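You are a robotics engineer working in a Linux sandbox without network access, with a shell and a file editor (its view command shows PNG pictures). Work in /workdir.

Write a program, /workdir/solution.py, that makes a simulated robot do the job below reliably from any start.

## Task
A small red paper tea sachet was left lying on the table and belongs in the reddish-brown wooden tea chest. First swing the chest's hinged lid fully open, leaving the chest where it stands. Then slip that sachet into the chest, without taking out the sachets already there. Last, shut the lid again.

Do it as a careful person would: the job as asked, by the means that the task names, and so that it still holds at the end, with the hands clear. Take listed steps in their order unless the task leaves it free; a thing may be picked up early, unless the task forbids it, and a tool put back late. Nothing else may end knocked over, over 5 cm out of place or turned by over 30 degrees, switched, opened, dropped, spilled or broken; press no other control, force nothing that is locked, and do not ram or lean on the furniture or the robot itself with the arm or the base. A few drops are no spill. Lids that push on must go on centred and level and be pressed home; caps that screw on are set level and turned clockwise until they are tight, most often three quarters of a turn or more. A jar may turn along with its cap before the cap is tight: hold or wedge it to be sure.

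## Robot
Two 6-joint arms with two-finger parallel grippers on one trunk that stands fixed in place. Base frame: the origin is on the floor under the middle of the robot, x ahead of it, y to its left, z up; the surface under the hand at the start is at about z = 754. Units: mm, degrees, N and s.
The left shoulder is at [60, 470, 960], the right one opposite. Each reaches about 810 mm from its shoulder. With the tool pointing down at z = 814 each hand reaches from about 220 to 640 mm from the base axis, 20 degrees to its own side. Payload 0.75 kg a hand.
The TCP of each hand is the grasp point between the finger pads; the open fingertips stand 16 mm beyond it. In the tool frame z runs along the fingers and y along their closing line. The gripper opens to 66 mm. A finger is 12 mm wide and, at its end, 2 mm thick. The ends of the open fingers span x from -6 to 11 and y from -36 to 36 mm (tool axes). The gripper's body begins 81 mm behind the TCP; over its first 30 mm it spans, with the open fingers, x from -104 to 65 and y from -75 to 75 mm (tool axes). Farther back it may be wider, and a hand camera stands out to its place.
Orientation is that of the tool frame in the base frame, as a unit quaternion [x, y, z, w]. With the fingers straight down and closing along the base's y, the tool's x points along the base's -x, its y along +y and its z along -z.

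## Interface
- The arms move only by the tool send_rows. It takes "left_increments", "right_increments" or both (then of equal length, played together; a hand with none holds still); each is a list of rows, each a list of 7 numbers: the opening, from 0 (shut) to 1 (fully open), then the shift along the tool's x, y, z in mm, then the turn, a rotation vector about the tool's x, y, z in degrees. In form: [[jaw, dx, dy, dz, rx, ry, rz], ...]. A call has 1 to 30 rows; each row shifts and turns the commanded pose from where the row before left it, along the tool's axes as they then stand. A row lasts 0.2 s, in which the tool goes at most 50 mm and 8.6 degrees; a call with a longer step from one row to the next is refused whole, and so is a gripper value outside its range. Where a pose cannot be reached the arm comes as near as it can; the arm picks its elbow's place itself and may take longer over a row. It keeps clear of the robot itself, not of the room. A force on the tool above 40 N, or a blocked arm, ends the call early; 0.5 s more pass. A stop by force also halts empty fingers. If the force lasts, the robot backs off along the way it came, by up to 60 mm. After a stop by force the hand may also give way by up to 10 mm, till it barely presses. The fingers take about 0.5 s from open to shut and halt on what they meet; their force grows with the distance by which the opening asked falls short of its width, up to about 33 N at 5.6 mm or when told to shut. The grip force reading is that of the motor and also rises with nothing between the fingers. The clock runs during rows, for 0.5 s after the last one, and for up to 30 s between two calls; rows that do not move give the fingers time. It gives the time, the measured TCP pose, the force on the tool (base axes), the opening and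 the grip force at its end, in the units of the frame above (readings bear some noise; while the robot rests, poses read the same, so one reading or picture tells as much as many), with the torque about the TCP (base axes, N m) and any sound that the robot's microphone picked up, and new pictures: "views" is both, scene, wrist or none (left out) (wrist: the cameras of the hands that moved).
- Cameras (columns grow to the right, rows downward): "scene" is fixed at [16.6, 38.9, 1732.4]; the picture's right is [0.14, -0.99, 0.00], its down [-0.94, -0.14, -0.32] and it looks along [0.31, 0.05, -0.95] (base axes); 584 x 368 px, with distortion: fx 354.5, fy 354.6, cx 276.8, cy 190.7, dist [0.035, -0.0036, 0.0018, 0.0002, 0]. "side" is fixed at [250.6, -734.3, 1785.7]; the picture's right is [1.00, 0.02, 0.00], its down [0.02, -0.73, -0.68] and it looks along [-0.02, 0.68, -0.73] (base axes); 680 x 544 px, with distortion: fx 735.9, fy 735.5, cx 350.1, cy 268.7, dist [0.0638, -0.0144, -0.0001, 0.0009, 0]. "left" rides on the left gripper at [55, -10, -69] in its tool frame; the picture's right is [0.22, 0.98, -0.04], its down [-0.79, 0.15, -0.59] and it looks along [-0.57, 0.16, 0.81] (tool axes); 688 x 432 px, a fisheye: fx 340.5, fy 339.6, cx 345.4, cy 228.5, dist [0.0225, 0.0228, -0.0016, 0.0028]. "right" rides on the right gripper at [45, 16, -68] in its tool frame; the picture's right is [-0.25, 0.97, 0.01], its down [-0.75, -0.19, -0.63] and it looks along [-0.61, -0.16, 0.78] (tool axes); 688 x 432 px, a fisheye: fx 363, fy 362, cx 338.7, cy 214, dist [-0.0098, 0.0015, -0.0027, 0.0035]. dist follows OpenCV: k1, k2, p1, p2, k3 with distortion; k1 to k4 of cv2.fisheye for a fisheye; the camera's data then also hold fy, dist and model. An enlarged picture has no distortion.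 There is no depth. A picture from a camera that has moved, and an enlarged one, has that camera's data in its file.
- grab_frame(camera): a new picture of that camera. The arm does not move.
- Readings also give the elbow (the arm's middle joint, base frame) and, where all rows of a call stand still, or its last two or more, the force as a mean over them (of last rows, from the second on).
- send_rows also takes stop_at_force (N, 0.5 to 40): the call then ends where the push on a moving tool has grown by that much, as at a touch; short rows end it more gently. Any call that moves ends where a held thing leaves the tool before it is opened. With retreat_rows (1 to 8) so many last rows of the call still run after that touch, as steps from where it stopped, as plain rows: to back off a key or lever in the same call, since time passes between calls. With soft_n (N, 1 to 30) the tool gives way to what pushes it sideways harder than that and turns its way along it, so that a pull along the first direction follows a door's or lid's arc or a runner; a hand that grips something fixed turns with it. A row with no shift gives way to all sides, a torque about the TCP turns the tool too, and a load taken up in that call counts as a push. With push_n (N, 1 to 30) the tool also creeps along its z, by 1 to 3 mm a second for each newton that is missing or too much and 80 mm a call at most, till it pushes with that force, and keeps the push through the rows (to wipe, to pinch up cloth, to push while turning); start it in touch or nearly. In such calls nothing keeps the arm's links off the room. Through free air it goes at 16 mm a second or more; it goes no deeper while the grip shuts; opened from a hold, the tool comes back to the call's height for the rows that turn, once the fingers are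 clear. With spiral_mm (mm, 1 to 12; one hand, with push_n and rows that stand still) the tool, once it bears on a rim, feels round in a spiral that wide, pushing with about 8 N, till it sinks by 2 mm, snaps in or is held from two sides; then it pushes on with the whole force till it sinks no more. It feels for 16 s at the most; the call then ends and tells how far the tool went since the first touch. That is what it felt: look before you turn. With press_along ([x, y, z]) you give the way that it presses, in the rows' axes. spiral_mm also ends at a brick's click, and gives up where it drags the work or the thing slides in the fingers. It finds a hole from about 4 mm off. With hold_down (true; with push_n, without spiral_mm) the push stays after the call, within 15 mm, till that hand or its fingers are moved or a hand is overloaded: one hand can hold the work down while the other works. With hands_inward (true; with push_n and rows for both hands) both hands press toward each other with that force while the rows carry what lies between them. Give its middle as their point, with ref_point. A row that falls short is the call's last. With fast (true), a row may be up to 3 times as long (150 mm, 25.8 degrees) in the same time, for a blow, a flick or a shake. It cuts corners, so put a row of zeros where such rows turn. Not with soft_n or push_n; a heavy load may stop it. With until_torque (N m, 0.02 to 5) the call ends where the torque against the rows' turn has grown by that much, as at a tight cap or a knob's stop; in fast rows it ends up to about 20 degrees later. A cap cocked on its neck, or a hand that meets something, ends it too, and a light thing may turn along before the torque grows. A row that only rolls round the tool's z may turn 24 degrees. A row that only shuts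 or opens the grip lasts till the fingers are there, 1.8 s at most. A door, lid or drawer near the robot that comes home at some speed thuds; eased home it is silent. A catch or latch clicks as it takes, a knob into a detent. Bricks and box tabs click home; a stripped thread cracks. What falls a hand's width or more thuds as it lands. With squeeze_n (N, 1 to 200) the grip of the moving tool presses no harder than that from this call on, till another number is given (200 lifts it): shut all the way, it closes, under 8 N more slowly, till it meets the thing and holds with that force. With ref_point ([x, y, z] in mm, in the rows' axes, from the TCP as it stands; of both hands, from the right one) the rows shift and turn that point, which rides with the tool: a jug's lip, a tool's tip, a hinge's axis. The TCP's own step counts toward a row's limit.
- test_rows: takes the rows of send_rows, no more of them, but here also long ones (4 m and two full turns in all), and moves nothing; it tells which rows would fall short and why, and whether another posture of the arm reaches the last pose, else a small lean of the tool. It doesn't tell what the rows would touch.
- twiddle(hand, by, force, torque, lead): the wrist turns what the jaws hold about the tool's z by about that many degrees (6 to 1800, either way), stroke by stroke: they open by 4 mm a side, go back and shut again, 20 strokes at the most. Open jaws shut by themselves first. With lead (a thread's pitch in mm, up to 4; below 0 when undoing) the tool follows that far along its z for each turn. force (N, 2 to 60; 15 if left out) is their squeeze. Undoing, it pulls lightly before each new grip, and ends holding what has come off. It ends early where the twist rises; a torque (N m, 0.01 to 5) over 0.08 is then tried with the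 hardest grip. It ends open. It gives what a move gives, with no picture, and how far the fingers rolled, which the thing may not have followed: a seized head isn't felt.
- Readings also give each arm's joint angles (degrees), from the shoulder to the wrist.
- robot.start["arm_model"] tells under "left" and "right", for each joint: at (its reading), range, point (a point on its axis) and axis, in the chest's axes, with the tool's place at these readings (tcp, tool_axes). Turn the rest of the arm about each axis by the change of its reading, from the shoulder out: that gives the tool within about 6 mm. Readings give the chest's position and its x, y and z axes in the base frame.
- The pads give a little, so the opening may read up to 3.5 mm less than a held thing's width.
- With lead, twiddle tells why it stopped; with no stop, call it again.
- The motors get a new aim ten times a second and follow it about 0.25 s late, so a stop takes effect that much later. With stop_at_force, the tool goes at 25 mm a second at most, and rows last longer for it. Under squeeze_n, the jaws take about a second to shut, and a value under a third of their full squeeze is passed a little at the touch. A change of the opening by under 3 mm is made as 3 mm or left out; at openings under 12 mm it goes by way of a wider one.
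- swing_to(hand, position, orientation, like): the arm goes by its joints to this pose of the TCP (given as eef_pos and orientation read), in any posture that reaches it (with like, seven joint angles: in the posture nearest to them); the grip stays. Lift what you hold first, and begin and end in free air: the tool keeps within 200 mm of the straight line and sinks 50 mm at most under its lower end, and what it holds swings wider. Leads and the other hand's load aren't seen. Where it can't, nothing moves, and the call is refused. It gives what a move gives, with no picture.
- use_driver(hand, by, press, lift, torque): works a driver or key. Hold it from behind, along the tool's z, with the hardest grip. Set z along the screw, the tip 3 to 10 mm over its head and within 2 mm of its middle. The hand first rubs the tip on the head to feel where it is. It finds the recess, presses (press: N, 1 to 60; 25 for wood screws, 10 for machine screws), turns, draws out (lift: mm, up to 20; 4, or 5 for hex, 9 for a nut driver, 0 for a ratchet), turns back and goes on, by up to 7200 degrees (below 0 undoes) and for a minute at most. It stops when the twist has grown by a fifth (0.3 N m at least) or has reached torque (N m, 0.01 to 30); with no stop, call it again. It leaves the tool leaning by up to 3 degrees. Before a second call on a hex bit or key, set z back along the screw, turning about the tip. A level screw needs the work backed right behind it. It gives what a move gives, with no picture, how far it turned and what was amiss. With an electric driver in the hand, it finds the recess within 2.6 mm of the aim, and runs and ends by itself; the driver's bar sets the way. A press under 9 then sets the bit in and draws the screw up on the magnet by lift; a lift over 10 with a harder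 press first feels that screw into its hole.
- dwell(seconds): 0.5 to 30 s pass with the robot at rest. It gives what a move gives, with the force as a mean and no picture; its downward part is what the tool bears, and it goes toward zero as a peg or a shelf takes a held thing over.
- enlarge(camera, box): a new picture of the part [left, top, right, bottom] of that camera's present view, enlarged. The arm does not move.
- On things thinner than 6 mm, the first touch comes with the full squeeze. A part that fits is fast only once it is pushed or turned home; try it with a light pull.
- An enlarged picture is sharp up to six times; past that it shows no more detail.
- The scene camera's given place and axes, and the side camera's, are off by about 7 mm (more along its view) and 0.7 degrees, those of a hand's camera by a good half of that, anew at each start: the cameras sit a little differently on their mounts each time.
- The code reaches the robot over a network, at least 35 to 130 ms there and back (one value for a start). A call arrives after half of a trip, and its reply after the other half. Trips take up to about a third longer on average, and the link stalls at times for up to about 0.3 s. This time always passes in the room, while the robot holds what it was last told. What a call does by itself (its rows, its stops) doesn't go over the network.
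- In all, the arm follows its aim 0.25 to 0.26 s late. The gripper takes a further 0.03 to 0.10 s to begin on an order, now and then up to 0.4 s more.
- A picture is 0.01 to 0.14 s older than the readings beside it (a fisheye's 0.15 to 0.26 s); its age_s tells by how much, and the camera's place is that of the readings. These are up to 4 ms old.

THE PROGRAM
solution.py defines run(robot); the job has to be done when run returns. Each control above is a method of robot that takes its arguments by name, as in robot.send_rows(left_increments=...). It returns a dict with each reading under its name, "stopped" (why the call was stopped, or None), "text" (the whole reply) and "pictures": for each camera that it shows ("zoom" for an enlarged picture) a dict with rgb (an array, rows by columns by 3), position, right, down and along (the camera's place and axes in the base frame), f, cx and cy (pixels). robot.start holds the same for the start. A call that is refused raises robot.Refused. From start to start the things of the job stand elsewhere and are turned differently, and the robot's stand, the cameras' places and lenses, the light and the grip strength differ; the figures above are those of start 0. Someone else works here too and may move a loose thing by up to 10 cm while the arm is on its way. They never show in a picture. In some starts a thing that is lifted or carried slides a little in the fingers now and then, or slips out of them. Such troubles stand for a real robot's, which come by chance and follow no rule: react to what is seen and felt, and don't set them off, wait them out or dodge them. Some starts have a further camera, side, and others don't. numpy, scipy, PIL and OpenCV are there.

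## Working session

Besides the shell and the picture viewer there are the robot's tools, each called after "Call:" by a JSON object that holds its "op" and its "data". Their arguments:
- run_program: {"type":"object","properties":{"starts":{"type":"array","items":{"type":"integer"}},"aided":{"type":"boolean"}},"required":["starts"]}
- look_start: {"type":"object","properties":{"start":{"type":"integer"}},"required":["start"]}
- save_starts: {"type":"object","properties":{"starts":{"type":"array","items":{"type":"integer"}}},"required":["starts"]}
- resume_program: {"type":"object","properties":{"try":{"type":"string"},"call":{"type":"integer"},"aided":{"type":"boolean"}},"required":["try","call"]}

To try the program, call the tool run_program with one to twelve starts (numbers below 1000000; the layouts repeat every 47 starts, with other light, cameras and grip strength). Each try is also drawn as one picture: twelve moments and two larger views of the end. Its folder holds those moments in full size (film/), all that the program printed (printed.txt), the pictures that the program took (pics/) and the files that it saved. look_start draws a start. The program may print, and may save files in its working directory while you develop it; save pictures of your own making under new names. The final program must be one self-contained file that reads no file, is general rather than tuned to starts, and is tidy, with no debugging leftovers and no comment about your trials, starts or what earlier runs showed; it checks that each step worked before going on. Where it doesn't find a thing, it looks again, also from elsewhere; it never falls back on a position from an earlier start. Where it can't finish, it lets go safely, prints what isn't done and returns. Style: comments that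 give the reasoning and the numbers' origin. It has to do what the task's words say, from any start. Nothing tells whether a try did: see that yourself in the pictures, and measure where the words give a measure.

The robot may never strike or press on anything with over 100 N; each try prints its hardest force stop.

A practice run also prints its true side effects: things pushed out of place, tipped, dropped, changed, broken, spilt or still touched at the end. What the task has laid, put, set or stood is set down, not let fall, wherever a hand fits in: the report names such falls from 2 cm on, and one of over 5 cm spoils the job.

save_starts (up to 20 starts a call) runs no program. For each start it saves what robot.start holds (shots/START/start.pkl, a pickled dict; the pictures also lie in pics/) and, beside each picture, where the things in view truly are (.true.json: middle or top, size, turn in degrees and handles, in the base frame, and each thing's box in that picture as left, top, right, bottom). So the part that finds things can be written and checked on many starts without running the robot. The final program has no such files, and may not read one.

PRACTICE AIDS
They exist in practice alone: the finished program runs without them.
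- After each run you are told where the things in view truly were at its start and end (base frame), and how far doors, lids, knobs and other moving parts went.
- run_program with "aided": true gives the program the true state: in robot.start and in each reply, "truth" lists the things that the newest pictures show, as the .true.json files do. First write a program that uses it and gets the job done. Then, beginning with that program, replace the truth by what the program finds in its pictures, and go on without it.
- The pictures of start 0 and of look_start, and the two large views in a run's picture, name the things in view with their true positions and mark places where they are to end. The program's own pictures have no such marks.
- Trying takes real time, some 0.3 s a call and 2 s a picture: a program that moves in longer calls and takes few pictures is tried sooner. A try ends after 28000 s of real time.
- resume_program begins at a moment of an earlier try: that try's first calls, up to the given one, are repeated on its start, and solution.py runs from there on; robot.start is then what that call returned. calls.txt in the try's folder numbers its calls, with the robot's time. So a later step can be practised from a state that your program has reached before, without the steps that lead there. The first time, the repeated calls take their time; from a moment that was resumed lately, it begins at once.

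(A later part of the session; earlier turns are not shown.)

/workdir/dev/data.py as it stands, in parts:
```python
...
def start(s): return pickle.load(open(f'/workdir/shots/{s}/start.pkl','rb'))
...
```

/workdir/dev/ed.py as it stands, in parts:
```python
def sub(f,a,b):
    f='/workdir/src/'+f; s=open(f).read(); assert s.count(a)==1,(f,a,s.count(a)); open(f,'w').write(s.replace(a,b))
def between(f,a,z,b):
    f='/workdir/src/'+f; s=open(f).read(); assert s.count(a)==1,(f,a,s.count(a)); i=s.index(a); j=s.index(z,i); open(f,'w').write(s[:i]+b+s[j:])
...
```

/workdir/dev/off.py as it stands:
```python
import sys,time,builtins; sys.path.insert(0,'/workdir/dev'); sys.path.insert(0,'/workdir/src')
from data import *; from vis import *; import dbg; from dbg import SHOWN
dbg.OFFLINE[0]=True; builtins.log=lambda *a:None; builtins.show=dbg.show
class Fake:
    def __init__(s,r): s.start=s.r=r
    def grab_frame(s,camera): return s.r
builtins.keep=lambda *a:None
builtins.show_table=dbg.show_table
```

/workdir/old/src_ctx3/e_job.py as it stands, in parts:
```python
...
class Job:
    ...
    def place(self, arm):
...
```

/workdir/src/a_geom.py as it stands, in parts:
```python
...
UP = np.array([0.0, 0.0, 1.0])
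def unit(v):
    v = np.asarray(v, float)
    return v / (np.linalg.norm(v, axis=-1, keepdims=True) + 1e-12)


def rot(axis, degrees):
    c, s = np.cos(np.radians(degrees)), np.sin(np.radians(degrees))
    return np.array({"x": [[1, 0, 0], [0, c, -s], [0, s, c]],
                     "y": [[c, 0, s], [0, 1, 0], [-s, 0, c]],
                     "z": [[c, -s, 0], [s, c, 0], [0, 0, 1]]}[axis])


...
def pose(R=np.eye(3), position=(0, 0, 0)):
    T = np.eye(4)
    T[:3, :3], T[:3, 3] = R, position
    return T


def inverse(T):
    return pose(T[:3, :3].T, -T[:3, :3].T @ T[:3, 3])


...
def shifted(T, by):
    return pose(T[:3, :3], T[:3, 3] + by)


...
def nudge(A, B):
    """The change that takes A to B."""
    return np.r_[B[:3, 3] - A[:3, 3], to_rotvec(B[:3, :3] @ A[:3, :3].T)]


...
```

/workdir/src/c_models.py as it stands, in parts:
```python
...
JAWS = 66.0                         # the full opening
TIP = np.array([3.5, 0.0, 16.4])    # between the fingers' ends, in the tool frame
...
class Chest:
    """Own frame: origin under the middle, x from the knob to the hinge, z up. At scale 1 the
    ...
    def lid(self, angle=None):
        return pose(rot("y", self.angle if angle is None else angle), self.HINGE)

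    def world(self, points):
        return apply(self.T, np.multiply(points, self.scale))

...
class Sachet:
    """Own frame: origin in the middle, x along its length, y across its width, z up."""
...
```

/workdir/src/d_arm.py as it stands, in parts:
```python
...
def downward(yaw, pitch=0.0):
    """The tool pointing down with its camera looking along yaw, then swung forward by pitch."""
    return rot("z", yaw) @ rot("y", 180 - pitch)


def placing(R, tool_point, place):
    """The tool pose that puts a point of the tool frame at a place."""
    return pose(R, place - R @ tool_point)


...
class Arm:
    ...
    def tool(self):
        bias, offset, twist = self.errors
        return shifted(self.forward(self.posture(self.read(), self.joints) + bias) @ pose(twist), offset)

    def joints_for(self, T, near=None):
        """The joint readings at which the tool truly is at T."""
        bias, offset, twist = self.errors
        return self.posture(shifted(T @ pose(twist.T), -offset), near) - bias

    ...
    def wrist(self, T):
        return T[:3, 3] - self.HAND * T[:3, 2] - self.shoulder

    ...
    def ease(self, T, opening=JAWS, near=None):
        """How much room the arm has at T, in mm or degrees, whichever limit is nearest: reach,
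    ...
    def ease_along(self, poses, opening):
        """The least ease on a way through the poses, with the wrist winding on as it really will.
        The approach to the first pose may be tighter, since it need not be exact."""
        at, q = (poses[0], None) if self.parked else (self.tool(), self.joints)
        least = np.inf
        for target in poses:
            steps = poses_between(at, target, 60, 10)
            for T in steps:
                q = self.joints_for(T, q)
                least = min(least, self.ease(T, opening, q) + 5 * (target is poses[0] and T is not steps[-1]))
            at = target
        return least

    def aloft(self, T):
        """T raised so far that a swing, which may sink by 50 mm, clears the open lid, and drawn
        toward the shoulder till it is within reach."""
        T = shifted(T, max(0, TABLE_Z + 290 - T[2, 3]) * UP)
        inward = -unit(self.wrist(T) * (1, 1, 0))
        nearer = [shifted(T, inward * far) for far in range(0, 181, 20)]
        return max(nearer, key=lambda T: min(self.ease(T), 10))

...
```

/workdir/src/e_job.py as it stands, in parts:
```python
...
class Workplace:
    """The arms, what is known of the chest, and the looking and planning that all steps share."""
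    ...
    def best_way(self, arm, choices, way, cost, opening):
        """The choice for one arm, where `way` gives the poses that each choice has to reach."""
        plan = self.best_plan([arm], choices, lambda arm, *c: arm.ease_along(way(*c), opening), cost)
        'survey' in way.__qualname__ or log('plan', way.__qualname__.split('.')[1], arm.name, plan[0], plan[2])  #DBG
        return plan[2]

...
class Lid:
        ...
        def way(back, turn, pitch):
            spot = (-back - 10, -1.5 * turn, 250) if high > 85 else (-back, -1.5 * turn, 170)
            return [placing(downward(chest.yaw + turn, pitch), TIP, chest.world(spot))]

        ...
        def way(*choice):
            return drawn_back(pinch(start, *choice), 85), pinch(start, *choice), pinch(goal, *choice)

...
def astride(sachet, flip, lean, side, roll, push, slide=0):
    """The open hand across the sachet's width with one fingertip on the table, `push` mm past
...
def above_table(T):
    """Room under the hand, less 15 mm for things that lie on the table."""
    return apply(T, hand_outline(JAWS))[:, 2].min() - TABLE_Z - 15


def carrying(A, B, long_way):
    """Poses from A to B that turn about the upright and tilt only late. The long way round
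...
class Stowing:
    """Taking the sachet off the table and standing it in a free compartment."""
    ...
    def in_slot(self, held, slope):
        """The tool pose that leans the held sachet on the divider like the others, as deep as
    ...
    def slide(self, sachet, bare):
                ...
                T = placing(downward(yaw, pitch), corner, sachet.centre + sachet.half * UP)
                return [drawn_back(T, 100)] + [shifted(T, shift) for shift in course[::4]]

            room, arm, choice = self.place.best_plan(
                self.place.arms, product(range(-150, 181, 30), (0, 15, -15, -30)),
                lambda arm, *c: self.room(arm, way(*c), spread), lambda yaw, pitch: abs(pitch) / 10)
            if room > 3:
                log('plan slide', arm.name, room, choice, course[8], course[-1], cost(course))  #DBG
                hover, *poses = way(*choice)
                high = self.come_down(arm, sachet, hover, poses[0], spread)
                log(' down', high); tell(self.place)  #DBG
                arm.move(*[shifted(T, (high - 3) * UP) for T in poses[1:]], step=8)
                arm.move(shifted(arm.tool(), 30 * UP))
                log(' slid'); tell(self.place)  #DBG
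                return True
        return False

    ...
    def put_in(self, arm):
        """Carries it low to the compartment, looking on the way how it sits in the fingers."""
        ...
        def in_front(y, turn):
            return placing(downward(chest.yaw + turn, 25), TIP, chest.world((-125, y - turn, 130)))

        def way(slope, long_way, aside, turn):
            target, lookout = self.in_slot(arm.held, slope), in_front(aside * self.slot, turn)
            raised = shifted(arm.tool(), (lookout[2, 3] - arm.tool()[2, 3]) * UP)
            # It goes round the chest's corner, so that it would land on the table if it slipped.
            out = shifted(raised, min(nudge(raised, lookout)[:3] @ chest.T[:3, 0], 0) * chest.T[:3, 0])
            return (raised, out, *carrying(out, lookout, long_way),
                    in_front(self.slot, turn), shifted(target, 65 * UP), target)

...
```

```bash
cd /workdir && dev/sm 26; grep -n -A45 "^sachet" runs/026_start150/log.txt | cut -c1-330 | head -90
```

```text
9: SC13 <15> k g14 <45> <76> <92> SC92 SC92 pick:r6 slid pick:r9 a-0.3 H90 H83 H87 H54 low8 SC92 in27/1 SC92 <92> !!the hand camera does not show the chest where it was!! SC92 <92> k g11 <44> <0> SC9 | sh 0.36 0.87 l.82 r.8 t 245 [-2. 1. 0. 0.6] lid -0.0 sachet [579.0, -58.0, 775.0] 104.0 35 62.0
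13: SC0 <6> k g13 <44> <74> <92> SC93 SC93 pick:r24 !!the sachet is no longer where it was!! SC93 pick:r27 a-0.1 H94 H79 H80 H62 low11 SC93 in32/1 SC93 <92> k g11 <43> <0> SC0 | sh 0.68 0.01 l.86 r.83 t 205 [-2. -2. 0. -0.6] lid -0.0 sachet [453.0, -101.0, 774.0] 76.0 34 60.0
19: SC4 <0> k g13 <45> <77> <92> SC91 SC91 pick:r12 a-0.1 H90 H86 H83 H71 low17 SC91 in20/1 SC91 <92> k k g12 <44> <0> SC4 | sh 0.54 0.89 l.8 r.76 r.78 r.88 t 194 [21. -14. 0. -4.1] lid -0.0 sachet [554.0, -46.0, 779.0] -83.0 35 63.0
44: SC0 <0> k g11 <47> <77> <92> SC93 SC93 pick:l11 !!the sachet is no longer where it was!! SC93 pick:l18 a-0.6 H91 H90 H92 H49 low11 SC93 in21/2 SC93 <92> k g11 <47> <0> SC0 | sh 0.64 0.12 l.88 r.8 r.83 t 214 [2. -3. 0. 1.7] lid -0.0 sachet [447.0, 99.0, 780.0] 99.0 35 58.0
56: SC13 <16> k g11 <46> <75> <92> SC93 SC93 pick:r5 slid pick:r10 a-0.5 H80 H77 H84 H64 low9 SC93 in25/1 SC93 <92> k g11 <46> <0> SC0 | sh 0.65 0.79 l.84 r.81 t 214 [-5. 6. 0. 2.9] lid -0.0 sachet [581.0, -59.0, 774.0] 107.0 35 62.0
64: SC0 <0> k g10 <49> <78> <92> SC93 SC93 pick:l15 !!the sachet is no longer where it was!! SC93 pick:l35 a-0.2 H89 H85 H85 H43 low9 SC93 in17/2 SC93 <92> k g10 STOP(stopped in row 9 (left hand): the held thing left the t) <57> <0> SC1 | sh 0.65 0.0 l.86 r.84 t 203 [-2. 1. 0. 2.3] lid -0.0 sachet [431.0, 110.0, 774.0] 89.0 34 58.0
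103: SC16 <15> k g14 <45> <75> <92> SC92 SC92 pick:r7 a-0.6 H75 H70 H82 H73 low7 SC92 in25/1 SC92 <92> k g14 <48> <0> SC1 | sh 0.65 0.92 l.83 r.82 t 191 [9. -4. 0. -1.8] lid -0.0 sachet [584.0, -59.0, 775.0] 102.0 35 62.0
150: SC10(0.67) SC89(0.41) SC9(0.31) <15> k g14 <45> <76> <92> SC92 SC92 pick:r7 a-0.7 H80 STOP(row 20: joint 6 at its end (1 is at the shoulder); short by 3.0) !!the arm fell short!! STOP(row 3: joint 6 at its end (1 is at the shoulder); short by 4.0) !!the arm fell short!! STOP(row 3: joint 6 at its end (1 is at the shoulder); short by 13.0) !!the arm fell short!! STOP(row 3: joint 6 at its end (1 is at the shoulder); short by 4.0) !!the arm fell short!! STOP(row 3: joint 6 at its end (1 is at the shoulder); short by 8.0) !!the arm fell short!! STOP(row 3: joint 6 at its end (1 is at the shoulder); short by 7.0) !!the arm fell short!! | sh 0.65 0.93 l.82 r.75 r.72 r.85 t 129 [0. -1. 0. 0.6] lid 92.0 sachet [441.0, -17.0, 766.0] -112.0 0 62.0
85:sachet scene [441.6 -33.2 752.5] -21.67 w 60.71 61.57 0.92
86-plan pick right 6.84 (180, -20, 1) 173.17
87-  swing r 85.6 [ 412.2  -53.  1038.8] [-1.3 -2.9 -8.9] [  56.   29.   57.  -18.   82. -101.] None
88-  move r 87.6 [430.6 -35.9 871.4] err [-0.6 -3.  -4.2] [-0.6  0.  -0.3] F [2.9, 3.0, 4.4] op 66.0 q [ 56.  39.  71. -22.  58. -92.]
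89-  camera right [-2.1  0.6 -0.2 -0.3  0.1 -0.1] 0.85
90-   [fit10]
91-  sight sachet [-0.3 -0.9  1.5] [0.3 1.1 1.1] share 0.95
92-  move r 89.9 [430.6 -35.9 793.4] err [-0.5 -2.7 -3.8] [-0.4 -0.  -0.4] F [2.2, 3.7, 4.7] op 66.0 q [ 56.  47.  73. -23.  49. -90.]
93-   [fit11]
94-  sight sachet [-1.8 -0.7  0.3] [0.8 0.6 0. ] share 0.93
95-  move r 92.4 [430.6 -35.9 767.4] err [ 0.  -0.8  3.2] [0.1 0.  0.1] F [-15.0, -19.7, 13.3] op 66.0 q [ 56.  50.  71. -23.  48. -90.]
96-  move r 95.2 [438.1 -17.1 765. ] err [-0.6 -0.8 -0.7] [ 0.1 -0.3  0.1] F [-14.0, -22.9, 4.4] op 66.0 q [ 57.  62.  47. -20.  69. -97.]
97-  move r 96.5 [425.1 -11.9 763.5] err [ 2.8 -2.4  0.8] [-0.3  0.3  0.2] F [16.4, 22.9, -8.0] op 66.0 q [ 58.  62.  48. -20.  70. -96.]
98- astride -0.85 -0.69
99-  grip 98.1 0 {'squeeze_n': 8} 59.3 6.5
100-  move r 99.2 [425.  -14.5 782.5] err [ 0.3 -1.5 -1. ] [-0.2  0.1  0.1] F [15.2, 23.8, -8.0] op 59.3 q [ 58.  59.  49. -21.  70. -96.]
101-   [fit12]
102- HELD [15.8 -0.6 20.5] [-1.7 -0.6 -0.1  2.7 -1.4  0.4] 0.16 0.8 59.3
103-   TRUTH chest moved [ 0.  -1.   0.   0.6] lid 92.0 sachet [441.0, -17.0, 766.0] -112.0 0 62.0
104-plan put_in right -11.95 (58, True, 1, 25)
105-STOP None ['clock: 105.6', 'right hand out of reach, approached as far as the arm can: row 20 (row 20: joint 6 at its end (1 is at the shoulder); short by 3.0 mm and 3.0 degrees)', "right joints allow a turn about the tool's z of: [350.0, 0.0]"]
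106-SETBACK the arm fell short
107-  move r 106.3 [446.6 -43.2 898.3] err [ 0.1 -0.1  0. ] [ 0.   0.1 -0.3] F [7.3, 9.6, -4.0] op 59.3 q [  49.   38.   66.   -3.   60. -175.]
108-plan put_in right -11.96 (58, False, 0.5, 25)
109-STOP None ['clock: 108.2', 'right hand out of reach, approached as far as the arm can: row 3 (row 3: joint 6 at its end (1 is at the shoulder); short by 4.0 mm and 6.0 degrees)', "right joints allow a turn about the tool's z of: [350.0, 0.0]"]
110-SETBACK the arm fell short
111-  move r 108.9 [445.8 -44.3 898.5] err [0. 0. 0.] [0. 0. 0.] F [3.0, 4.3, -6.0] op 59.3 q [  49.   38.   66.   -3.   61. -175.]
112-plan put_in right -12.36 (58, False, 0.5, 0)
113-STOP None ['clock: 110.7', 'right hand out of reach, approached as far as the arm can: row 3 (row 3: joint 6 at its end (1 is at the shoulder); short by 13.0 mm and 5.0 degrees)', "right joints allow a turn about the tool's z of: [350.0, 0.0]"]
114-SETBACK the arm fell short
115-  move r 111.4 [445.6 -43.6 900.2] err [0.  0.  0.1] [-0.  0.  0.] F [-1.1, -2.0, -7.4] op 59.3 q [  49.   38.   66.   -3.   61. -175.]
116-plan put_in right -12.23 (58, False, 0.5, 25)
117-STOP None ['clock: 113.2', 'right hand out of reach, approached as far as the arm can: row 3 (row 3: joint 6 at its end (1 is at the shoulder); short by 4.0 mm and 5.0 degrees)', "right joints allow a turn about the tool's z of: [350.0, 0.0]"]
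118-SETBACK the arm fell short
119-  move r 113.9 [445.  -41.7 902.2] err [ 0.1  0.  -0. ] [-0. -0.  0.] F [10.2, 11.4, -1.3] op 59.3 q [  50.   38.   66.   -3.   61. -175.]
120-plan put_in right -12.35 (58, False, 0.5, 0)
121-STOP None ['clock: 115.7', 'right hand out of reach, approached as far as the arm can: row 3 (row 3: joint 6 at its end (1 is at the shoulder); short by 8.0 mm and 5.0 degrees)', "right joints allow a turn about the tool's z of: [350.0, 0.0]"]
122-SETBACK the arm fell short
123-  move r 116.6 [445.2 -40.1 902.3] err [-0.   0.1 -0.1] [ 0.  -0.  -0.1] F [-14.0, -18.0, -2.2] op 59.3 q [  50.   38.   65.   -4.   61. -175.]
124-plan put_in right -12.38 (65, False, 0.5, 0)
125-STOP None ['clock: 118.4', 'right hand out of reach, approached as far as the arm can: row 3 (row 3: joint 6 at its end (1 is at the shoulder); short by 7.0 mm and 5.0 degrees)', "right joints allow a turn about the tool's z of: [350.0, 0.0]"]
126-SETBACK the arm fell short
127-  move r 119.1 [445.  -39.2 891. ] err [-0.  -0.  -0.1] [ 0. -0. -0.] F [3.1, 2.0, 6.0] op 59.3 q [  50.   39.   66.   -4.   60. -175.]
128-  swing r 120.8 [ 376.1  -80.5 1037.1] [  0.9   0.7 -26.5] [  59.   29.   60.  -20.   91. -103.] None
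129-  move r 125.2 [425.  -14.5 764.5] err [-2.7 -0.8 -0.7] [-0.4  0.3 -0.3] F [-7.0, -11.5, 9.2] op 59.3 q [ 59.  60.  52. -22.  68. -93.]
130-  grip 126.5 66.0 {} 66.0 0.1
```

```bash
cd /workdir && for r in 021 022 023 024 025 026; do grep -H "plan put_in" runs/${r}_start*/log.txt; done | sed 's/runs.//; s/.log.txt:plan put_in//' | awk '$3<8' ; cat dev/putin.py; grep -A14 "plan put_in" runs/026_start103/log.txt | cut -c1-200;  grep "survey\|sight" runs/026_start150/log.txt | cut -c1-200
```

```text
021_start16 right 7.44 (58, False, 25)
021_start16 right -4.56 (58, False, -25)
022_start18 right 6.73 (58, False, 0, 25)
022_start19 right 7.04 (58, False, 0.5, 0)
022_start25 left 2.53 (58, False, 0, 0)
022_start35 left 2.97 (58, False, 0, 0)
022_start9 right 4.2 (58, False, 1, 25)
023_start30 left 0.15 (44, False, 0, 0)
023_start30 left 3.41 (44, False, 0, 0)
024_start62 left -1.02 (58, False, 0, 0)
025_start56 right -1.77 (58, False, 1, 25)
025_start68 right 3.27 (58, False, 1, 25)
025_start86 left 5.39 (58, False, 0, 0)
026_start103 right -10.47 (58, False, 1, 25)
026_start150 right -11.95 (58, True, 1, 25)
026_start150 right -11.96 (58, False, 0.5, 25)
026_start150 right -12.36 (58, False, 0.5, 0)
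026_start150 right -12.23 (58, False, 0.5, 25)
026_start150 right -12.35 (58, False, 0.5, 0)
026_start150 right -12.38 (65, False, 0.5, 0)
026_start19 right 7.71 (58, False, 0.5, 0)
026_start56 right 5.93 (58, False, 1, 25)
026_start9 right 1.91 (58, False, 1, 0)
import sys,glob,re
for r in sys.argv[1:]:
  for d in sorted(glob.glob('/workdir/runs/%03d_start*'%int(r))):
    on=0;o=[]
    for l in open(d+'/log.txt'):
        l=re.sub(r'\[ +','[',re.sub(' +',' ',l.strip()))
        if l.startswith('plan put_in'): on=1; o.append(l[12:])
        elif on and l.startswith('sight chest'): o.append(l[12:].split(']')[0]+'] '+l.split()[-1])
        elif l.startswith('lowest'): on=0; o.append(l)
    print(d.split('/')[-1],*o)
plan put_in right -10.47 (58, False, 1, 25)
  move r 107.7 [504.9 -91.9 898.2] err [-0.1 -1.6 -2.6] [ 0.2  0.4 -0.3] F [15.5, 12.6, -2.9] op 58.9 q [39. 31. 81.  2. 43. -5.]
   [fit13]
 HELD [15.6 -1.  20.6] [ 1.3 -0.8 -0.   3.5 -1.  -1.6] 0.18 0.7 58.9
   TRUTH chest moved [1.  1.  0.  0.6] lid 92.0
   [fit14]
  sight chest [1.  1.6 0. ] [-0.3 -1.3  0.3] angle 92.0 share 0.78
  move r 112.7 [599.7 -36.8 881.7] err [ 0.3 -1.4 -4.8] [ 0.5  0.5 -0.2] F [-13.9, -14.8, 1.4] op 58.9 q [ 44.  54.  47. -27.  51.  41.]
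   [fit15]
 HELD [16.2 -1.1 22.4] [-1.5  0.  -0.5 -0.6 -3.9  1.9] 0.61 0.82 58.9
   TRUTH chest moved [1.  1.  0.  0.6] lid 92.0
   [fit16]
  sight chest [-2.2 -1.3  2.2] [-1.   0.1  0.1] angle 92.0 share 0.87
  move r 117.6 [600.3 -35.4 817.5] err [-1.5 -1.4 -3.7] [ 0.3  0.3 -0.2] F [4.8, 5.0, 6.7] op 58.9 q [ 44.  64.  38. -26.  56.  41.]
 placed [-1.5 -1.4 -3.7]
  sight chest [10.4 -5.8 -0.2] [-0.6  1.3  2.3] angle 15.07 share 0.82
 survey 15.07 [ 0.2  0.3  0.2 -0.1  0.6 -1.6 12.8 -6.9  4. ] [ 0.5 -0.3  0.2] [-0.   0.5  0.4]
  sight chest [ 2.6  2.1 -0.8] [ 0.  -0.9 -0. ] angle 14.97 share 0.83
  sight chest [1.1 0.3 0.2] [ 0.2  0.2 -0. ] angle 15.14 share 0.79
  sight chest [-2.   0.   1.8] [-0.1  1.   0.2] angle 45.43 share 0.81
 survey 45.43 [-0.   0.1 -0.2  0.5  1.1 -2.6 13.7 -6.2  1.1] [-0.1  0.7  1.2] [0.1 0.6 0.2]
  sight chest [-5.6  2.  -1.5] [0.1 1.7 3.6] angle 46.55 share 0.72
  sight chest [-1.   1.4 -3.1] [ 1.  -1.5 -1.7] angle 45.01 share 0.65
  sight chest [-0.4  0.7  1.6] [0.1 0.3 0. ] angle 75.63 share 0.78
 survey 75.63 [ 0.  -0.  -0.2  0.7  1.3 -2.7 14.5 -5.9  1.1] [-0.1  1.1  2.2] [0.2 0.8 0.1]
  sight chest [-1.   1.  -0.6] [ 0.3 -0.2  0.2] angle 92.72 share 0.68
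 survey 92.0 [ 0.  -0.1 -0.2  0.8  1.5 -2.8 14.9 -5.4  0.3] [-0.3  1.   0.1] [0.2 0.2 0.2]
  sight sachet [-0.3 -0.9  1.5] [0.3 1.1 1.1] share 0.95
  sight sachet [-1.8 -0.7  0.3] [0.8 0.6 0. ] share 0.93
```

```bash
cd /workdir && cat dev/t_plan.py; grep -m3 "^chest" runs/026_start150/log.txt; grep "^chest" runs/026_start150/log.txt | tail -1;  grep "^chest\|^sachet\|plan pick" runs/026_start103/log.txt; grep -B16 "plan put_in" runs/026_start103/log.txt | cut -c1-200; ls shots | head -50 | tr '\n' ' '; cat dev/build.py
```

```text
from off import *; import e_job; from e_job import *
o=[]; builtins.log=lambda *a: a[0].startswith(('plan','  ways')) and o.append(' '.join(str(np.round(x).astype(int).tolist()) if not isinstance(x,str) else x[:6] for x in a[1:]).replace(', ',',')); builtins.tell=lambda j:0
def mv(self,*T,**k):
    at=self.tool()
    for t in T:
        for P in poses_between(at,t,15):
            e=self.ease(P,0)
            if e<-3 and abs(self.posture(P)[4])>2: bad.append((self.name[0],sys._getframe(1).f_code.co_name,round(e)))
        at=t
    self.T=T[-1]; self.parked=False
def sw(self,T):
    e=self.ease(T,0)
    if e<-3: bad.append((self.name[0],'swing '+sys._getframe(2).f_code.co_name,round(e),tuple(self.posture(T).round().tolist())))
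    self.T=T; self.parked=False
Arm.move=mv; Arm.swing=sw; Arm.grip=lambda *a,**k:None; Arm.tool=lambda s:s.T; Arm.look=lambda s:None
Arm.sight_sachet=lambda s,*a:(s.T,1); Arm.learn=lambda *a:None
def loc(self,arm,doubt=None,angles=None,along=None):
    if angles is not None and len(angles)>1: self.chest.angle=nxt.pop(0)
Workplace.locate=loc; Arm.check_held=lambda s:None
def cd(arm,sachet,hover,T,jaw): arm.approach(hover,T,jaw=jaw); return 0
Stowing.come_down=staticmethod(cd)
if __name__=='__main__':
  for st in map(int,sys.argv[1:]) if sys.argv[1:] else range(47):
    p=Workplace(Fake(start(st))); p.chest,ts=tchest(st); p.chest.T[2,3]=750; o.clear(); t0=time.time(); bad=[]
    L,S=Lid(p),Stowing(p); S.slot=-109; nxt=[p.chest.angle,45,75,92,92,45,0]
    park=lambda:[a.park() for a in p.arms]
    for a in p.arms: a.T=a.read()
    sa=Sachet(pose(rot('z',ts['yaw']+90),ts['centre'][:2]+[752.5]),p.chest.scale)
    park(); L.open(); park(); n=len(o)
    room,arm,ch=S.plan_pick(sa)
    if room<6: S.slide(sa,lambda p:99+0*p[...,0]) or o.append('NOSLIDE')
    else: o.append(f'{arm.name} {room:.0f} {ch}'); S.pick(sa,arm,ch); S.put_in(arm)
    m=len(o); park(); L.shut(); park()
    w={}
    for b in bad: w[b[:2]]=min(w.get(b[:2],(0,)),b[2:])
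    print(st,*o[n:m],sep='|',end=' '); print(w or '',round(time.time()-t0))
chest scene [601.6  52.6 750. ] 14.48 1.03 9.52 0.67
chest scene [ 614.  -532.4  750. ] -91.45 0.93 89.37 0.41
chest scene [622.5 -26.8 750. ] 14.28 1.02 8.78 0.31
chest scene [598.8  52.3 750. ] 14.95 1.03 91.99 0.79
chest scene [594.3  73.2 750. ] 14.89 1.01 16.03 0.85
chest scene [595.3  74.5 750. ] 14.91 1.01 91.75 0.85
chest scene [595.4  74.5 750. ] 14.91 1.01 91.79 0.84
sachet scene [443.2 -12.5 752.5] -21.06 w 60.59 60.87 0.94
plan pick right 6.51 (180, -20, 1) 174.75
chest scene [595.4  74.5 750. ] 14.9 1.01 91.77 0.84
chest scene [595.4  74.5 750. ] 14.9 1.01 91.78 0.84
chest scene [601.6  72.2 750. ] 12.75 1.01 1.15 0.79
  swing r 84.1 [ 416.1  -51.  1038.8] [-1.7 -3.1 -9. ] [  56.   29.   56.  -18.   81. -102.] None
  move r 86.1 [432.3 -15.3 871.4] err [-0.8 -1.7 -2.9] [-0.6 -0.2  0. ] F [1.1, 2.7, 4.8] op 65.9 q [ 56.  40.  70. -21.  58. -94.]
   [fit10]
  sight sachet [3.7 3.1 0.5] [0.4 0.7 0.1] share 0.94
  move r 88.5 [432.3 -15.3 793.4] err [-1.2 -1.5 -2.9] [-0.3 -0.  -0.6] F [2.4, 4.6, 5.0] op 65.9 q [ 56.  46.  74. -24.  48. -90.]
   [fit11]
  sight sachet [-1.6 -1.5  0.6] [1.  0.5 0.3] share 0.92
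  move r 91.0 [432.3 -15.3 767.4] err [0.7 0.8 3.2] [0.3 0.  0.1] F [-16.5, -22.6, 13.3] op 65.9 q [ 56.  50.  72. -23.  47. -89.]
  move r 93.5 [439.6   3.6 765.1] err [ 0.1 -0.2 -0.6] [ 0.1  0.1 -0.2] F [-13.0, -22.5, 5.9] op 65.9 q [ 57.  62.  48. -20.  68. -97.]
  move r 94.9 [426.5   8.6 763.6] err [ 1.4 -1.9  0.9] [-0.2  0.1 -0. ] F [16.1, 23.6, -7.4] op 65.9 q [ 58.  61.  50. -21.  68. -95.]
 astride -0.84 -0.64
  grip 96.7 0 {'squeeze_n': 8} 58.9 7.3
  move r 97.8 [426.5   7.4 782.3] err [-2.3 -3.9 -3.8] [-0.8 -0.3 -0.5] F [0.1, -1.6, -7.9] op 58.9 q [ 58.  59.  51. -20.  70. -96.]
   [fit12]
 HELD [16.9 -0.7 20.7] [-2.7 -0.9 -0.3  4.4  0.4 -0.4] 0.14 0.75 58.9
   TRUTH chest moved [1.  1.  0.  0.6] lid 92.0 sachet [439.0, -19.0, 763.0] -112.0 1 62.0
plan put_in right -10.47 (58, False, 1, 25)
0 1 10 11 12 13 14 15 16 17 18 19 2 20 21 22 23 24 25 26 27 28 29 3 30 31 32 33 34 35 36 37 38 39 4 40 41 42 43 44 45 46 47 48 49 5 50 51 52 53 import sys,glob,re
final='final' in sys.argv
out=''
for f in sorted(glob.glob('/workdir/src/*.py')):
    for l in open(f):
        if l.rstrip().endswith('#SRC') or (final and l.rstrip().endswith('#DBG')): continue
        out+=l
if not final:
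    out=open('/workdir/dev/dbg.py').read()+out
    for f in sys.argv[1:]: out+='\n'+open(f).read()
open('/workdir/solution.py','w').write(out.rstrip()+'\n'); compile(out,'s','exec'); print(len(out.split('\n')),'lines')
```

```bash
cd /workdir && cat src/c_models.py | head -150; head -30 runs/026_start150/calls.txt | cut -c1-120; grep -n "" runs/026_start150/calls.txt | sed -n '85,100p' | cut -c1-120
```

```text
from b_fit import *  #SRC
# -------------------------------------------------------------------- shapes
# Proportions were measured on enlarged pictures. The chest and the sachet vary in size,
# so each carries a scale that is fitted anew.

JAWS = 66.0                         # the full opening
TIP = np.array([3.5, 0.0, 16.4])    # between the fingers' ends, in the tool frame
TABLE_Z = 750.0                     # only a first guess: the hand camera and touch do the rest
PLATFORM = ((-400, -700, 780), (175, 700, 833))     # the robot's own plate, as test_rows guards it


def finger_point(opening, side, x, back, out=0.0):
    """A point `back` mm behind a finger's end and `out` mm off its slanting inner face."""
    return x, side * (opening / 2 + 0.093 * back + out), TIP[2] - back


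def finger_ticks(opening):
    """The fingers' edges that face the hand camera: end, two flanks, window, outer ridge."""
    lines = [((8.4, 0), (-1.5, 0), 1), ((8.4, 0), (17.4, 45), 2), ((-1.5, 0), (-18.5, 50), 2),
             ((2.5, 17.6), (7.5, 42.6), 2), ((2.5, 17.6), (-7.9, 47.6), 2),
             ((8.4, 0, 2), (17.4, 45, 17.5), 2)]
    return np.concatenate([ticks(finger_point(opening, side, *a), finger_point(opening, side, *b), gap)
                           for side in (-1, 1) for a, b, gap in lines])


def finger_outline(opening, side, backs):
    """The four corners of a finger's cross-section at each distance behind its end."""
    knots, backs = (0, 45, 70, 85), np.asarray(backs, float)
    return np.hstack([finger_point(opening, side, np.interp(backs, knots, xs), backs,
                                   np.interp(backs, knots, outs))
                      for xs in ((8.4, 17.4, 32, 32), (-1.5, -17, -25, -28))
                      for outs in ((0, 0, 0, 0), (2, 17.5, 27, 34))]).T


@lru_cache
def hand_outline(opening):
    """Points on the whole hand: fingers, their rail, the body with the camera, and the wrist."""
    fingers = [finger_outline(opening, side, np.linspace(0, 85, 9)) for side in (-1, 1)]
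    rail = product((-28, 32), range(-75, 76, 25), [-81])
    body = product(np.linspace(-104, 65, 9), (-28, 0, 28), (-81, -115))
    camera = product((42, 62), (-25, 25), [-60])
    wrist = product([35], (-25, 25), (-150, -200))
    return np.concatenate(fingers + [[*rail, *body, *camera, *wrist]])


def box_distance(points, low, high):
    """Distance of points from a box, negative inside it."""
    over = np.maximum(np.subtract(low, points), np.subtract(points, high))
    return np.linalg.norm(np.maximum(over, 0), axis=-1) + np.minimum(over.max(-1), 0)


def behind(points, eye, boxes, margin=-1):
    """Which points the boxes hide. By default these shrink, so as not to hide their own edges."""
    sight, hidden = eye - points + 1e-9, np.zeros(points.shape[:-1], bool)
    for low, high in boxes:
        a, b = (np.subtract(low, margin) - points) / sight, (np.add(high, margin) - points) / sight
        hidden |= np.maximum(np.minimum(a, b).max(-1), 0) < np.maximum(a, b).min(-1)
    return hidden


def frame_ticks(x0, x1, y, z):
    corners = [(x0, -y, z), (x0, y, z), (x1, y, z), (x1, -y, z)]
    return [ticks(corners[i - 1], corners[i], 7) for i in range(4)]


def box_ticks(x0, x1, y, z0, z1):
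    # The short uprights alone fix the place along the chest, so their ticks stand closer.
    return (frame_ticks(x0, x1, y, z0) + frame_ticks(x0, x1, y, z1)
            + [ticks((x, side * y, z0), (x, side * y, z1), 3) for x in (x0, x1) for side in (-1, 1)])


def tray_boxes(x0, x1, z0, z1, panel):
    """The four 6 mm walls and the panel of the chest's base or lid."""
    return [((x0, -150, z0), (x0 + 6, 150, z1)), ((x1 - 6, -150, z0), (x1, 150, z1)),
            ((x0, -150, z0), (x1, -144, z1)), ((x0, 144, z0), (x1, 150, z1)),
            ((x0, -150, panel), (x1, 150, panel + 6))]


class Chest:
    """Own frame: origin under the middle, x from the knob to the hinge, z up. At scale 1 the
    base is 155 x 300 x 45 and the lid 36 high. The lid's frame has its origin on the hinge."""

    HINGE = (77.5, 0, 45)
    OPEN = 92.0                             # the hinge's stop
    KNOB = np.array([-167.0, 0, 15.3])      # middle of its head, in the lid's frame
    KNOB_RADII = np.array([3.4, 6.7, 6.7])
    SLOTS = (-109, -36, 36, 109)            # y of the compartments, each 69 wide
    DIVIDER = np.array([-16.5, 0, 43])      # the edge that the sachets lean on
    FLOOR = 6.0
    BASE_TICKS = np.concatenate(
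        box_ticks(-77.2, 77.2, 149.7, 0.5, 44.7) + [ticks((-77.7, -150, 16.3), (-77.7, 150, 16.3), 7)]
        + [ticks((-71, y + side, 43), (71, y + side, 43), 8) for y in (-72, 0, 72) for side in (-2, 2)])
    LID_TICKS = np.concatenate(box_ticks(-154.7, -0.3, 149.7, 0.3, 35.2)
                               + frame_ticks(-149, -6, 144, 29) + frame_ticks(-149.3, -5.7, 144.3, 0.3))

    def __init__(self, T, scale, angle):
        self.T, self.scale, self.angle = T, scale, angle
        self.yaw = heading(T[:3, 0])

    def lid(self, angle=None):
        return pose(rot("y", self.angle if angle is None else angle), self.HINGE)

    def world(self, points):
        return apply(self.T, np.multiply(points, self.scale))

    def own(self, points):
        return apply(inverse(self.T), points) / self.scale

    def knob(self, angle=None):
        return self.world(apply(self.lid(angle), self.KNOB))

    def with_lid_at(self, angle):
        return Chest(self.T, self.scale, angle)

    def distance(self, points):
        """Of points from the base and the lid, the knob left aside."""
        own = self.own(points)
        on_lid = apply(inverse(self.lid()), own)
        return self.scale * np.minimum(box_distance(own, (-77.5, -150, -20), (77.5, 150, 45)),
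                                       box_distance(on_lid, (-155, -150, 0), (0, 150, 36)))

    def hides(self, points, eye, margin):
        """Which points lie in or behind the open chest."""
        boxes = [((-77.5, -150, 0), (77.5, 150, 47)), ((77.5, -150, 0), (119, 150, 200))]
        return behind(self.own(points), self.own(eye), boxes, margin)

    def edges_from(self, eye):
        """A function from the lid's angle to the ticks (own frame) that are seen from the eye."""
        eye, to_lid = self.own(eye), inverse(self.lid())
        sight = unit((apply(to_lid, eye) - self.KNOB) / self.KNOB_RADII)
        across = unit(np.cross(sight, (0, 1, 0)))
        turn = np.linspace(0, 2 * np.pi, 40, endpoint=False)[:, None, None] + [[0], [0.1]]
        knob = self.KNOB + self.KNOB_RADII * (np.cos(turn) * across + np.sin(turn) * np.cross(sight, across))
        solid = tray_boxes(-77.5, 77.5, 0, 45, 0) + [((-55, -141, 6), (-8, 141, 62))]     # with the sachets
        if self.angle < 3:
            solid = [((-77.5, -150, 0), (77.5, 150, 80))]

        def seen(points):
            return ~(behind(points, eye, solid)
                     | behind(apply(to_lid, points), apply(to_lid, eye), tray_boxes(-155, 0, 0, 36, 30)))

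        base = self.BASE_TICKS[seen(self.BASE_TICKS[:, 0])]
        lid = np.concatenate([self.LID_TICKS, knob])
        lid = lid[seen(apply(self.lid(), lid[:, 0]))]
        return lambda angle: np.concatenate([base, apply(self.lid(angle), lid)])


class Sachet:
    """Own frame: origin in the middle, x along its length, y across its width, z up."""

1 0.8 s send_rows
2 2.6 s swing_to
3 3.4 s send_rows
4 5.2 s swing_to
5 5.2 s grab_frame
6 5.4 s enlarge
7 6.6 s grab_frame
8 6.7 s enlarge
9 8.2 s grab_frame
10 8.2 s enlarge
11 9.4 s grab_frame
12 11.3 s swing_to
13 12.6 s send_rows
14 13.7 s dwell
15 13.7 s grab_frame
16 13.8 s grab_frame
17 14.9 s grab_frame
18 17.7 s send_rows
19 18.8 s dwell
20 18.8 s grab_frame
21 18.9 s grab_frame
22 20.2 s send_rows
23 21.3 s dwell
24 21.4 s grab_frame
25 21.5 s grab_frame
26 22.8 s send_rows
27 22.9 s grab_frame
28 24.9 s send_rows
29 27.4 s send_rows
30 28.8 s send_rows
85:85 91.0 s grab_frame
86:86 92.4 s send_rows
87:87 95.2 s send_rows
88:88 96.5 s send_rows
89:89 98.1 s send_rows
90:90 99.2 s send_rows
91:91 100.2 s dwell
92:92 100.3 s grab_frame
93:93 100.4 s grab_frame
94:94 105.6 s send_rows
95:95 106.3 s send_rows
96:96 108.2 s send_rows
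97:97 108.9 s send_rows
98:98 110.7 s send_rows
99:99 111.4 s send_rows
100:100 113.2 s send_rows
```

```bash
cd /workdir/dev && cat > t_s6.py <<'E'
from t_plan import *
p=Workplace(Fake(start(9))); p.chest=Chest(pose(rot('z',14.95),(598.8,52.3,750)),1.026,92)
chest=p.chest
S=Stowing(p); S.slot=-109; arm=p.arms[1]
for off in ((0,0,0),(-10,-10,0),(10,-5,0)):
  arm.errors=(np.zeros(6),np.array(off,float),np.eye(3))
  sa=Sachet(pose(rot('z',-21.67),(441.6,-33.2,752.5)),1.012)
  for lean in (-20,-10,0):
    ch=(180,lean,1)
    centred=astride(sa,*ch,0,sa.half[1]-JAWS/2,11)
    held=Sachet(inverse(centred)@sa.T@pose(rot('z',180)),sa.scale)
    print(off,lean,[(s,round(above_table(S.in_slot(held,s))),round(arm.ease(S.in_slot(held,s))),round(arm.ease(shifted(S.in_slot(held,s),65*UP))),round(arm.ease(shifted(S.in_slot(held,s),45*UP)))) for s in S.SLOPES])
  print([(y,t,round(arm.ease(placing(downward(chest.yaw + t, 25), TIP, chest.world((-125, y - t, 130)))))) for y in (0,-55,-109) for t in (0,25,-25)])
E
python3 t_s6.py
```

```text
(0, 0, 0) -20 [(58, 33, 9, 7, 8), (51, 34, -1, -5, -3), (65, 33, 13, 17, 17), (44, 34, -13, -16, -15), (72, 35, 14, 21, 19)]
(0, 0, 0) -10 [(58, 33, 13, 19, 18), (51, 33, 11, 10, 11), (65, 32, 14, 21, 19), (44, 34, 2, -1, 1), (72, 22, 13, 21, 19)]
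(0, 0, 0) 0 [(58, 27, 13, 20, 19), (51, 32, 13, 20, 18), (65, 16, 12, 20, 18), (44, 33, 11, 13, 14), (72, 6, 11, 19, 17)]
[(0, 0, 1), (0, 25, 16), (0, -25, -22), (-55, 0, 18), (-55, 25, 31), (-55, -25, -4), (-109, 0, 32), (-109, 25, 36), (-109, -25, 13)]
(-10, -10, 0) -20 [(58, 33, 2, 0, 1), (51, 34, -8, -11, -10), (65, 33, 9, 10, 11), (44, 34, -20, -23, -22), (72, 35, 11, 18, 16)]
(-10, -10, 0) -10 [(58, 33, 10, 13, 14), (51, 33, 5, 3, 4), (65, 32, 11, 18, 16), (44, 34, -5, -8, -6), (72, 22, 11, 18, 16)]
(-10, -10, 0) 0 [(58, 27, 11, 18, 16), (51, 32, 10, 16, 15), (65, 16, 10, 18, 16), (44, 33, 8, 6, 7), (72, 6, 9, 17, 14)]
[(0, 0, -6), (0, 25, 10), (0, -25, -29), (-55, 0, 11), (-55, 25, 24), (-55, -25, -11), (-109, 0, 26), (-109, 25, 33), (-109, -25, 6)]
(10, -5, 0) -20 [(58, 33, 11, 9, 10), (51, 34, 1, -2, -1), (65, 33, 14, 19, 18), (44, 34, -10, -14, -13), (72, 35, 15, 22, 20)]
(10, -5, 0) -10 [(58, 33, 14, 20, 18), (51, 33, 12, 12, 13), (65, 32, 14, 22, 20), (44, 34, 4, 1, 3), (72, 22, 14, 22, 20)]
(10, -5, 0) 0 [(58, 27, 14, 21, 19), (51, 32, 14, 21, 19), (65, 16, 13, 21, 19), (44, 33, 12, 15, 16), (72, 6, 11, 20, 17)]
[(0, 0, 2), (0, 25, 18), (0, -25, -22), (-55, 0, 19), (-55, 25, 32), (-55, -25, -3), (-109, 0, 33), (-109, 25, 37), (-109, -25, 14)]
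```

```bash
cd /workdir/dev && cat > t_s6.py <<'E'
from t_plan import *
p=Workplace(Fake(start(9))); p.chest=Chest(pose(rot('z',14.95),(598.8,52.3,750)),1.026,92)
chest=p.chest
S=Stowing(p); S.slot=-109; arm=p.arms[1]
for off in ((0,0,0),(-10,-10,0)):
  arm.errors=(np.zeros(6),np.array(off,float),np.eye(3))
  sa=Sachet(pose(rot('z',-21.67),(441.6,-33.2,752.5)),1.012)
  ch=(180,-20,1)
  centred=astride(sa,*ch,0,sa.half[1]-JAWS/2,11)
  arm.held=Sachet(inverse(centred)@sa.T@pose(rot('z',180)),sa.scale)
  arm.T=shifted(astride(sa,*ch,0,11,14),18*UP); arm.parked=False
  def bw(arm,choices,way,cost,opening):
    for c in [(58,False,1,25),(58,False,.5,25),(58,False,0,25),(58,True,1,25)]:
        print(c,[round(arm.ease(T)) for T in way(*c)], [round(np.linalg.norm(arm.wrist(T))) for T in way(*c)])
    raise Setback
  p.best_way=bw
  with suppress(Setback): S.put_in(arm)
E
python3 t_s6.py
```

```text
(58, False, 1, 25) [1, 1, -4, -8, -11, -13, -11, -6, 2, 13, 27, 36, 36, 7, 9] [583, 583, 593, 602, 609, 611, 608, 599, 583, 560, 532, 501, 501, 573, 567]
(58, False, 0.5, 25) [1, 1, -5, -12, -16, -19, -19, -15, -7, 3, 16, 31, 36, 7, 9] [583, 583, 597, 609, 619, 624, 623, 616, 601, 580, 553, 525, 501, 573, 567]
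(58, False, 0, 25) [1, 1, -7, -15, -22, -26, -27, -24, -18, -8, 4, 16, 36, 7, 9] [583, 583, 600, 616, 629, 637, 639, 634, 621, 602, 578, 553, 501, 573, 567]
(58, True, 1, 25) [1, 1, 16, 11, -13, 16, 6, -1, 0, 9, 25, 36, 36, 7, 9] [583, 583, 555, 539, 539, 554, 574, 587, 587, 568, 536, 501, 501, 573, 567]
(58, False, 1, 25) [-5, -5, -10, -15, -18, -19, -18, -13, -5, 6, 20, 33, 33, 0, 2] [583, 583, 593, 602, 609, 611, 608, 599, 583, 560, 532, 501, 501, 573, 567]
(58, False, 0.5, 25) [-5, -5, -12, -18, -23, -26, -25, -22, -14, -4, 10, 24, 33, 0, 2] [583, 583, 597, 609, 619, 624, 623, 616, 601, 580, 553, 525, 501, 573, 567]
(58, False, 0, 25) [-5, -5, -14, -22, -28, -32, -33, -31, -24, -15, -3, 10, 33, 0, 2] [583, 583, 600, 616, 629, 637, 639, 634, 621, 602, 578, 553, 501, 573, 567]
(58, True, 1, 25) [-5, -5, 9, 10, -13, 9, -1, -7, -7, 2, 18, 33, 33, 0, 2] [583, 583, 555, 539, 539, 554, 574, 587, 587, 568, 536, 501, 501, 573, 567]
```

```bash
cd /workdir/dev && cp -r ../src ../old/src_026 && python3 - <<'E'
from ed import *
sub(D,'''            for T in steps:
                q = self.joints_for(T, q)
                least''','''            for T in steps:
                before, q = q, self.joints_for(T, q)
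                if before is not None and abs(q[5] - before[5]) > 180:      # through the wrist's stop
                    return -180
                least''')
sub(D,'''    def aloft(self, T):
''','''    def within_reach(self, T):
        """T drawn level toward the shoulder, if need be, till the arm has some reach to spare."""
        w = self.wrist(T) - self.errors[1]
        return shifted(T, unit(w * (1, 1, 0)) * min(np.sqrt(565 ** 2 - w[2] ** 2) - np.hypot(*w[:2]), 0))

    def aloft(self, T):
''')
between(J,'''        def way(slope, long_way, aside, turn):''','''        poses = way(*choice)
        # The lid alone''','''        def way(slope, long_way, turn):
            # From the middle the camera sees both ends of the base past the sachet, which fixes
            # the hand three times as well as over the compartment, where it sees only the lid.
            target, lookout = self.in_slot(arm.held, slope), in_front(0, turn)
            raised = shifted(arm.tool(), (lookout[2, 3] - arm.tool()[2, 3]) * UP)
            # It goes round the chest's corner, so that it would land on the table if it slipped.
            out = shifted(raised, min(nudge(raised, lookout)[:3] @ chest.T[:3, 0], 0) * chest.T[:3, 0])
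            return (*map(arm.within_reach, (raised, out, *carrying(out, lookout, long_way))),
                    in_front(self.slot, turn), shifted(target, 65 * UP), target)

        def cost(slope, long_way, turn):
            return self.SLOPES.index(slope) / 2 + long_way + abs(turn) / 20

        slopes = [s for s in self.SLOPES if above_table(self.in_slot(arm.held, s)) > 0] or [min(self.SLOPES)]
        choice = place.best_way(arm, product(slopes, (False, True), (0, -25, 25)), way, cost, JAWS)
''')
E
cat ed.py; sed -n '/def put_in/,/def stow/p' ../src/e_job.py
```

```text
def sub(f,a,b):
    f='/workdir/src/'+f; s=open(f).read(); assert s.count(a)==1,(f,a,s.count(a)); open(f,'w').write(s.replace(a,b))
def between(f,a,z,b):
    f='/workdir/src/'+f; s=open(f).read(); assert s.count(a)==1,(f,a,s.count(a)); i=s.index(a); j=s.index(z,i); open(f,'w').write(s[:i]+b+s[j:])
A,B,C,D,J='a_geom.py','b_fit.py','c_models.py','d_arm.py','e_job.py'
    def put_in(self, arm):
        """Carries it low to the compartment, looking on the way how it sits in the fingers."""
        place, chest = self.place, self.place.chest

        def in_front(y, turn):
            return placing(downward(chest.yaw + turn, 25), TIP, chest.world((-125, y - turn, 130)))

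        def way(slope, long_way, turn):
            # From the middle the camera sees both ends of the base past the sachet, which fixes
            # the hand three times as well as over the compartment, where it sees only the lid.
            target, lookout = self.in_slot(arm.held, slope), in_front(0, turn)
            raised = shifted(arm.tool(), (lookout[2, 3] - arm.tool()[2, 3]) * UP)
            # It goes round the chest's corner, so that it would land on the table if it slipped.
            out = shifted(raised, min(nudge(raised, lookout)[:3] @ chest.T[:3, 0], 0) * chest.T[:3, 0])
            return (*map(arm.within_reach, (raised, out, *carrying(out, lookout, long_way))),
                    in_front(self.slot, turn), shifted(target, 65 * UP), target)

        def cost(slope, long_way, turn):
            return self.SLOPES.index(slope) / 2 + long_way + abs(turn) / 20

        slopes = [s for s in self.SLOPES if above_table(self.in_slot(arm.held, s)) > 0] or [min(self.SLOPES)]
        choice = place.best_way(arm, product(slopes, (False, True), (0, -25, 25)), way, cost, JAWS)
        poses = way(*choice)
        # The lid alone tells the place along the hinge well, but not the distance from it.
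        for leg, doubt, along in ((poses[:-3], ROUGHLY, None), (poses[-3:-1], CLOSELY, chest.T[:3, 1])):
            arm.move(*leg)
            arm.check_held()
            place.locate(arm, doubt, [Chest.OPEN], along)
        target = self.in_slot(arm.held, choice[0])
        arm.move(shifted(target, 45 * UP), target, step=8)
        log(' placed', arm.tool()[:3, 3] - target[:3, 3])  #DBG
        arm.check_held()
        log(' lowest', chest.own(apply(arm.tool(), arm.held.corners()))[:, 2].min())  #DBG
        # It is let go only once its lower edge is within 2 cm of the compartment's floor.
        if chest.own(apply(arm.tool(), arm.held.corners()))[:, 2].min() > Chest.FLOOR + 19:
            raise Setback("the sachet caught on the compartment's edge")
        arm.held = None
        arm.grip(JAWS)
        # Upward too, lest the sagging fingers drag the chest by its dividers.
        arm.move(shifted(drawn_back(arm.tool(), 25), 12 * UP), step=8)
        arm.move(shifted(drawn_back(arm.tool(), 30), 60 * UP))

    def stow(self):
```

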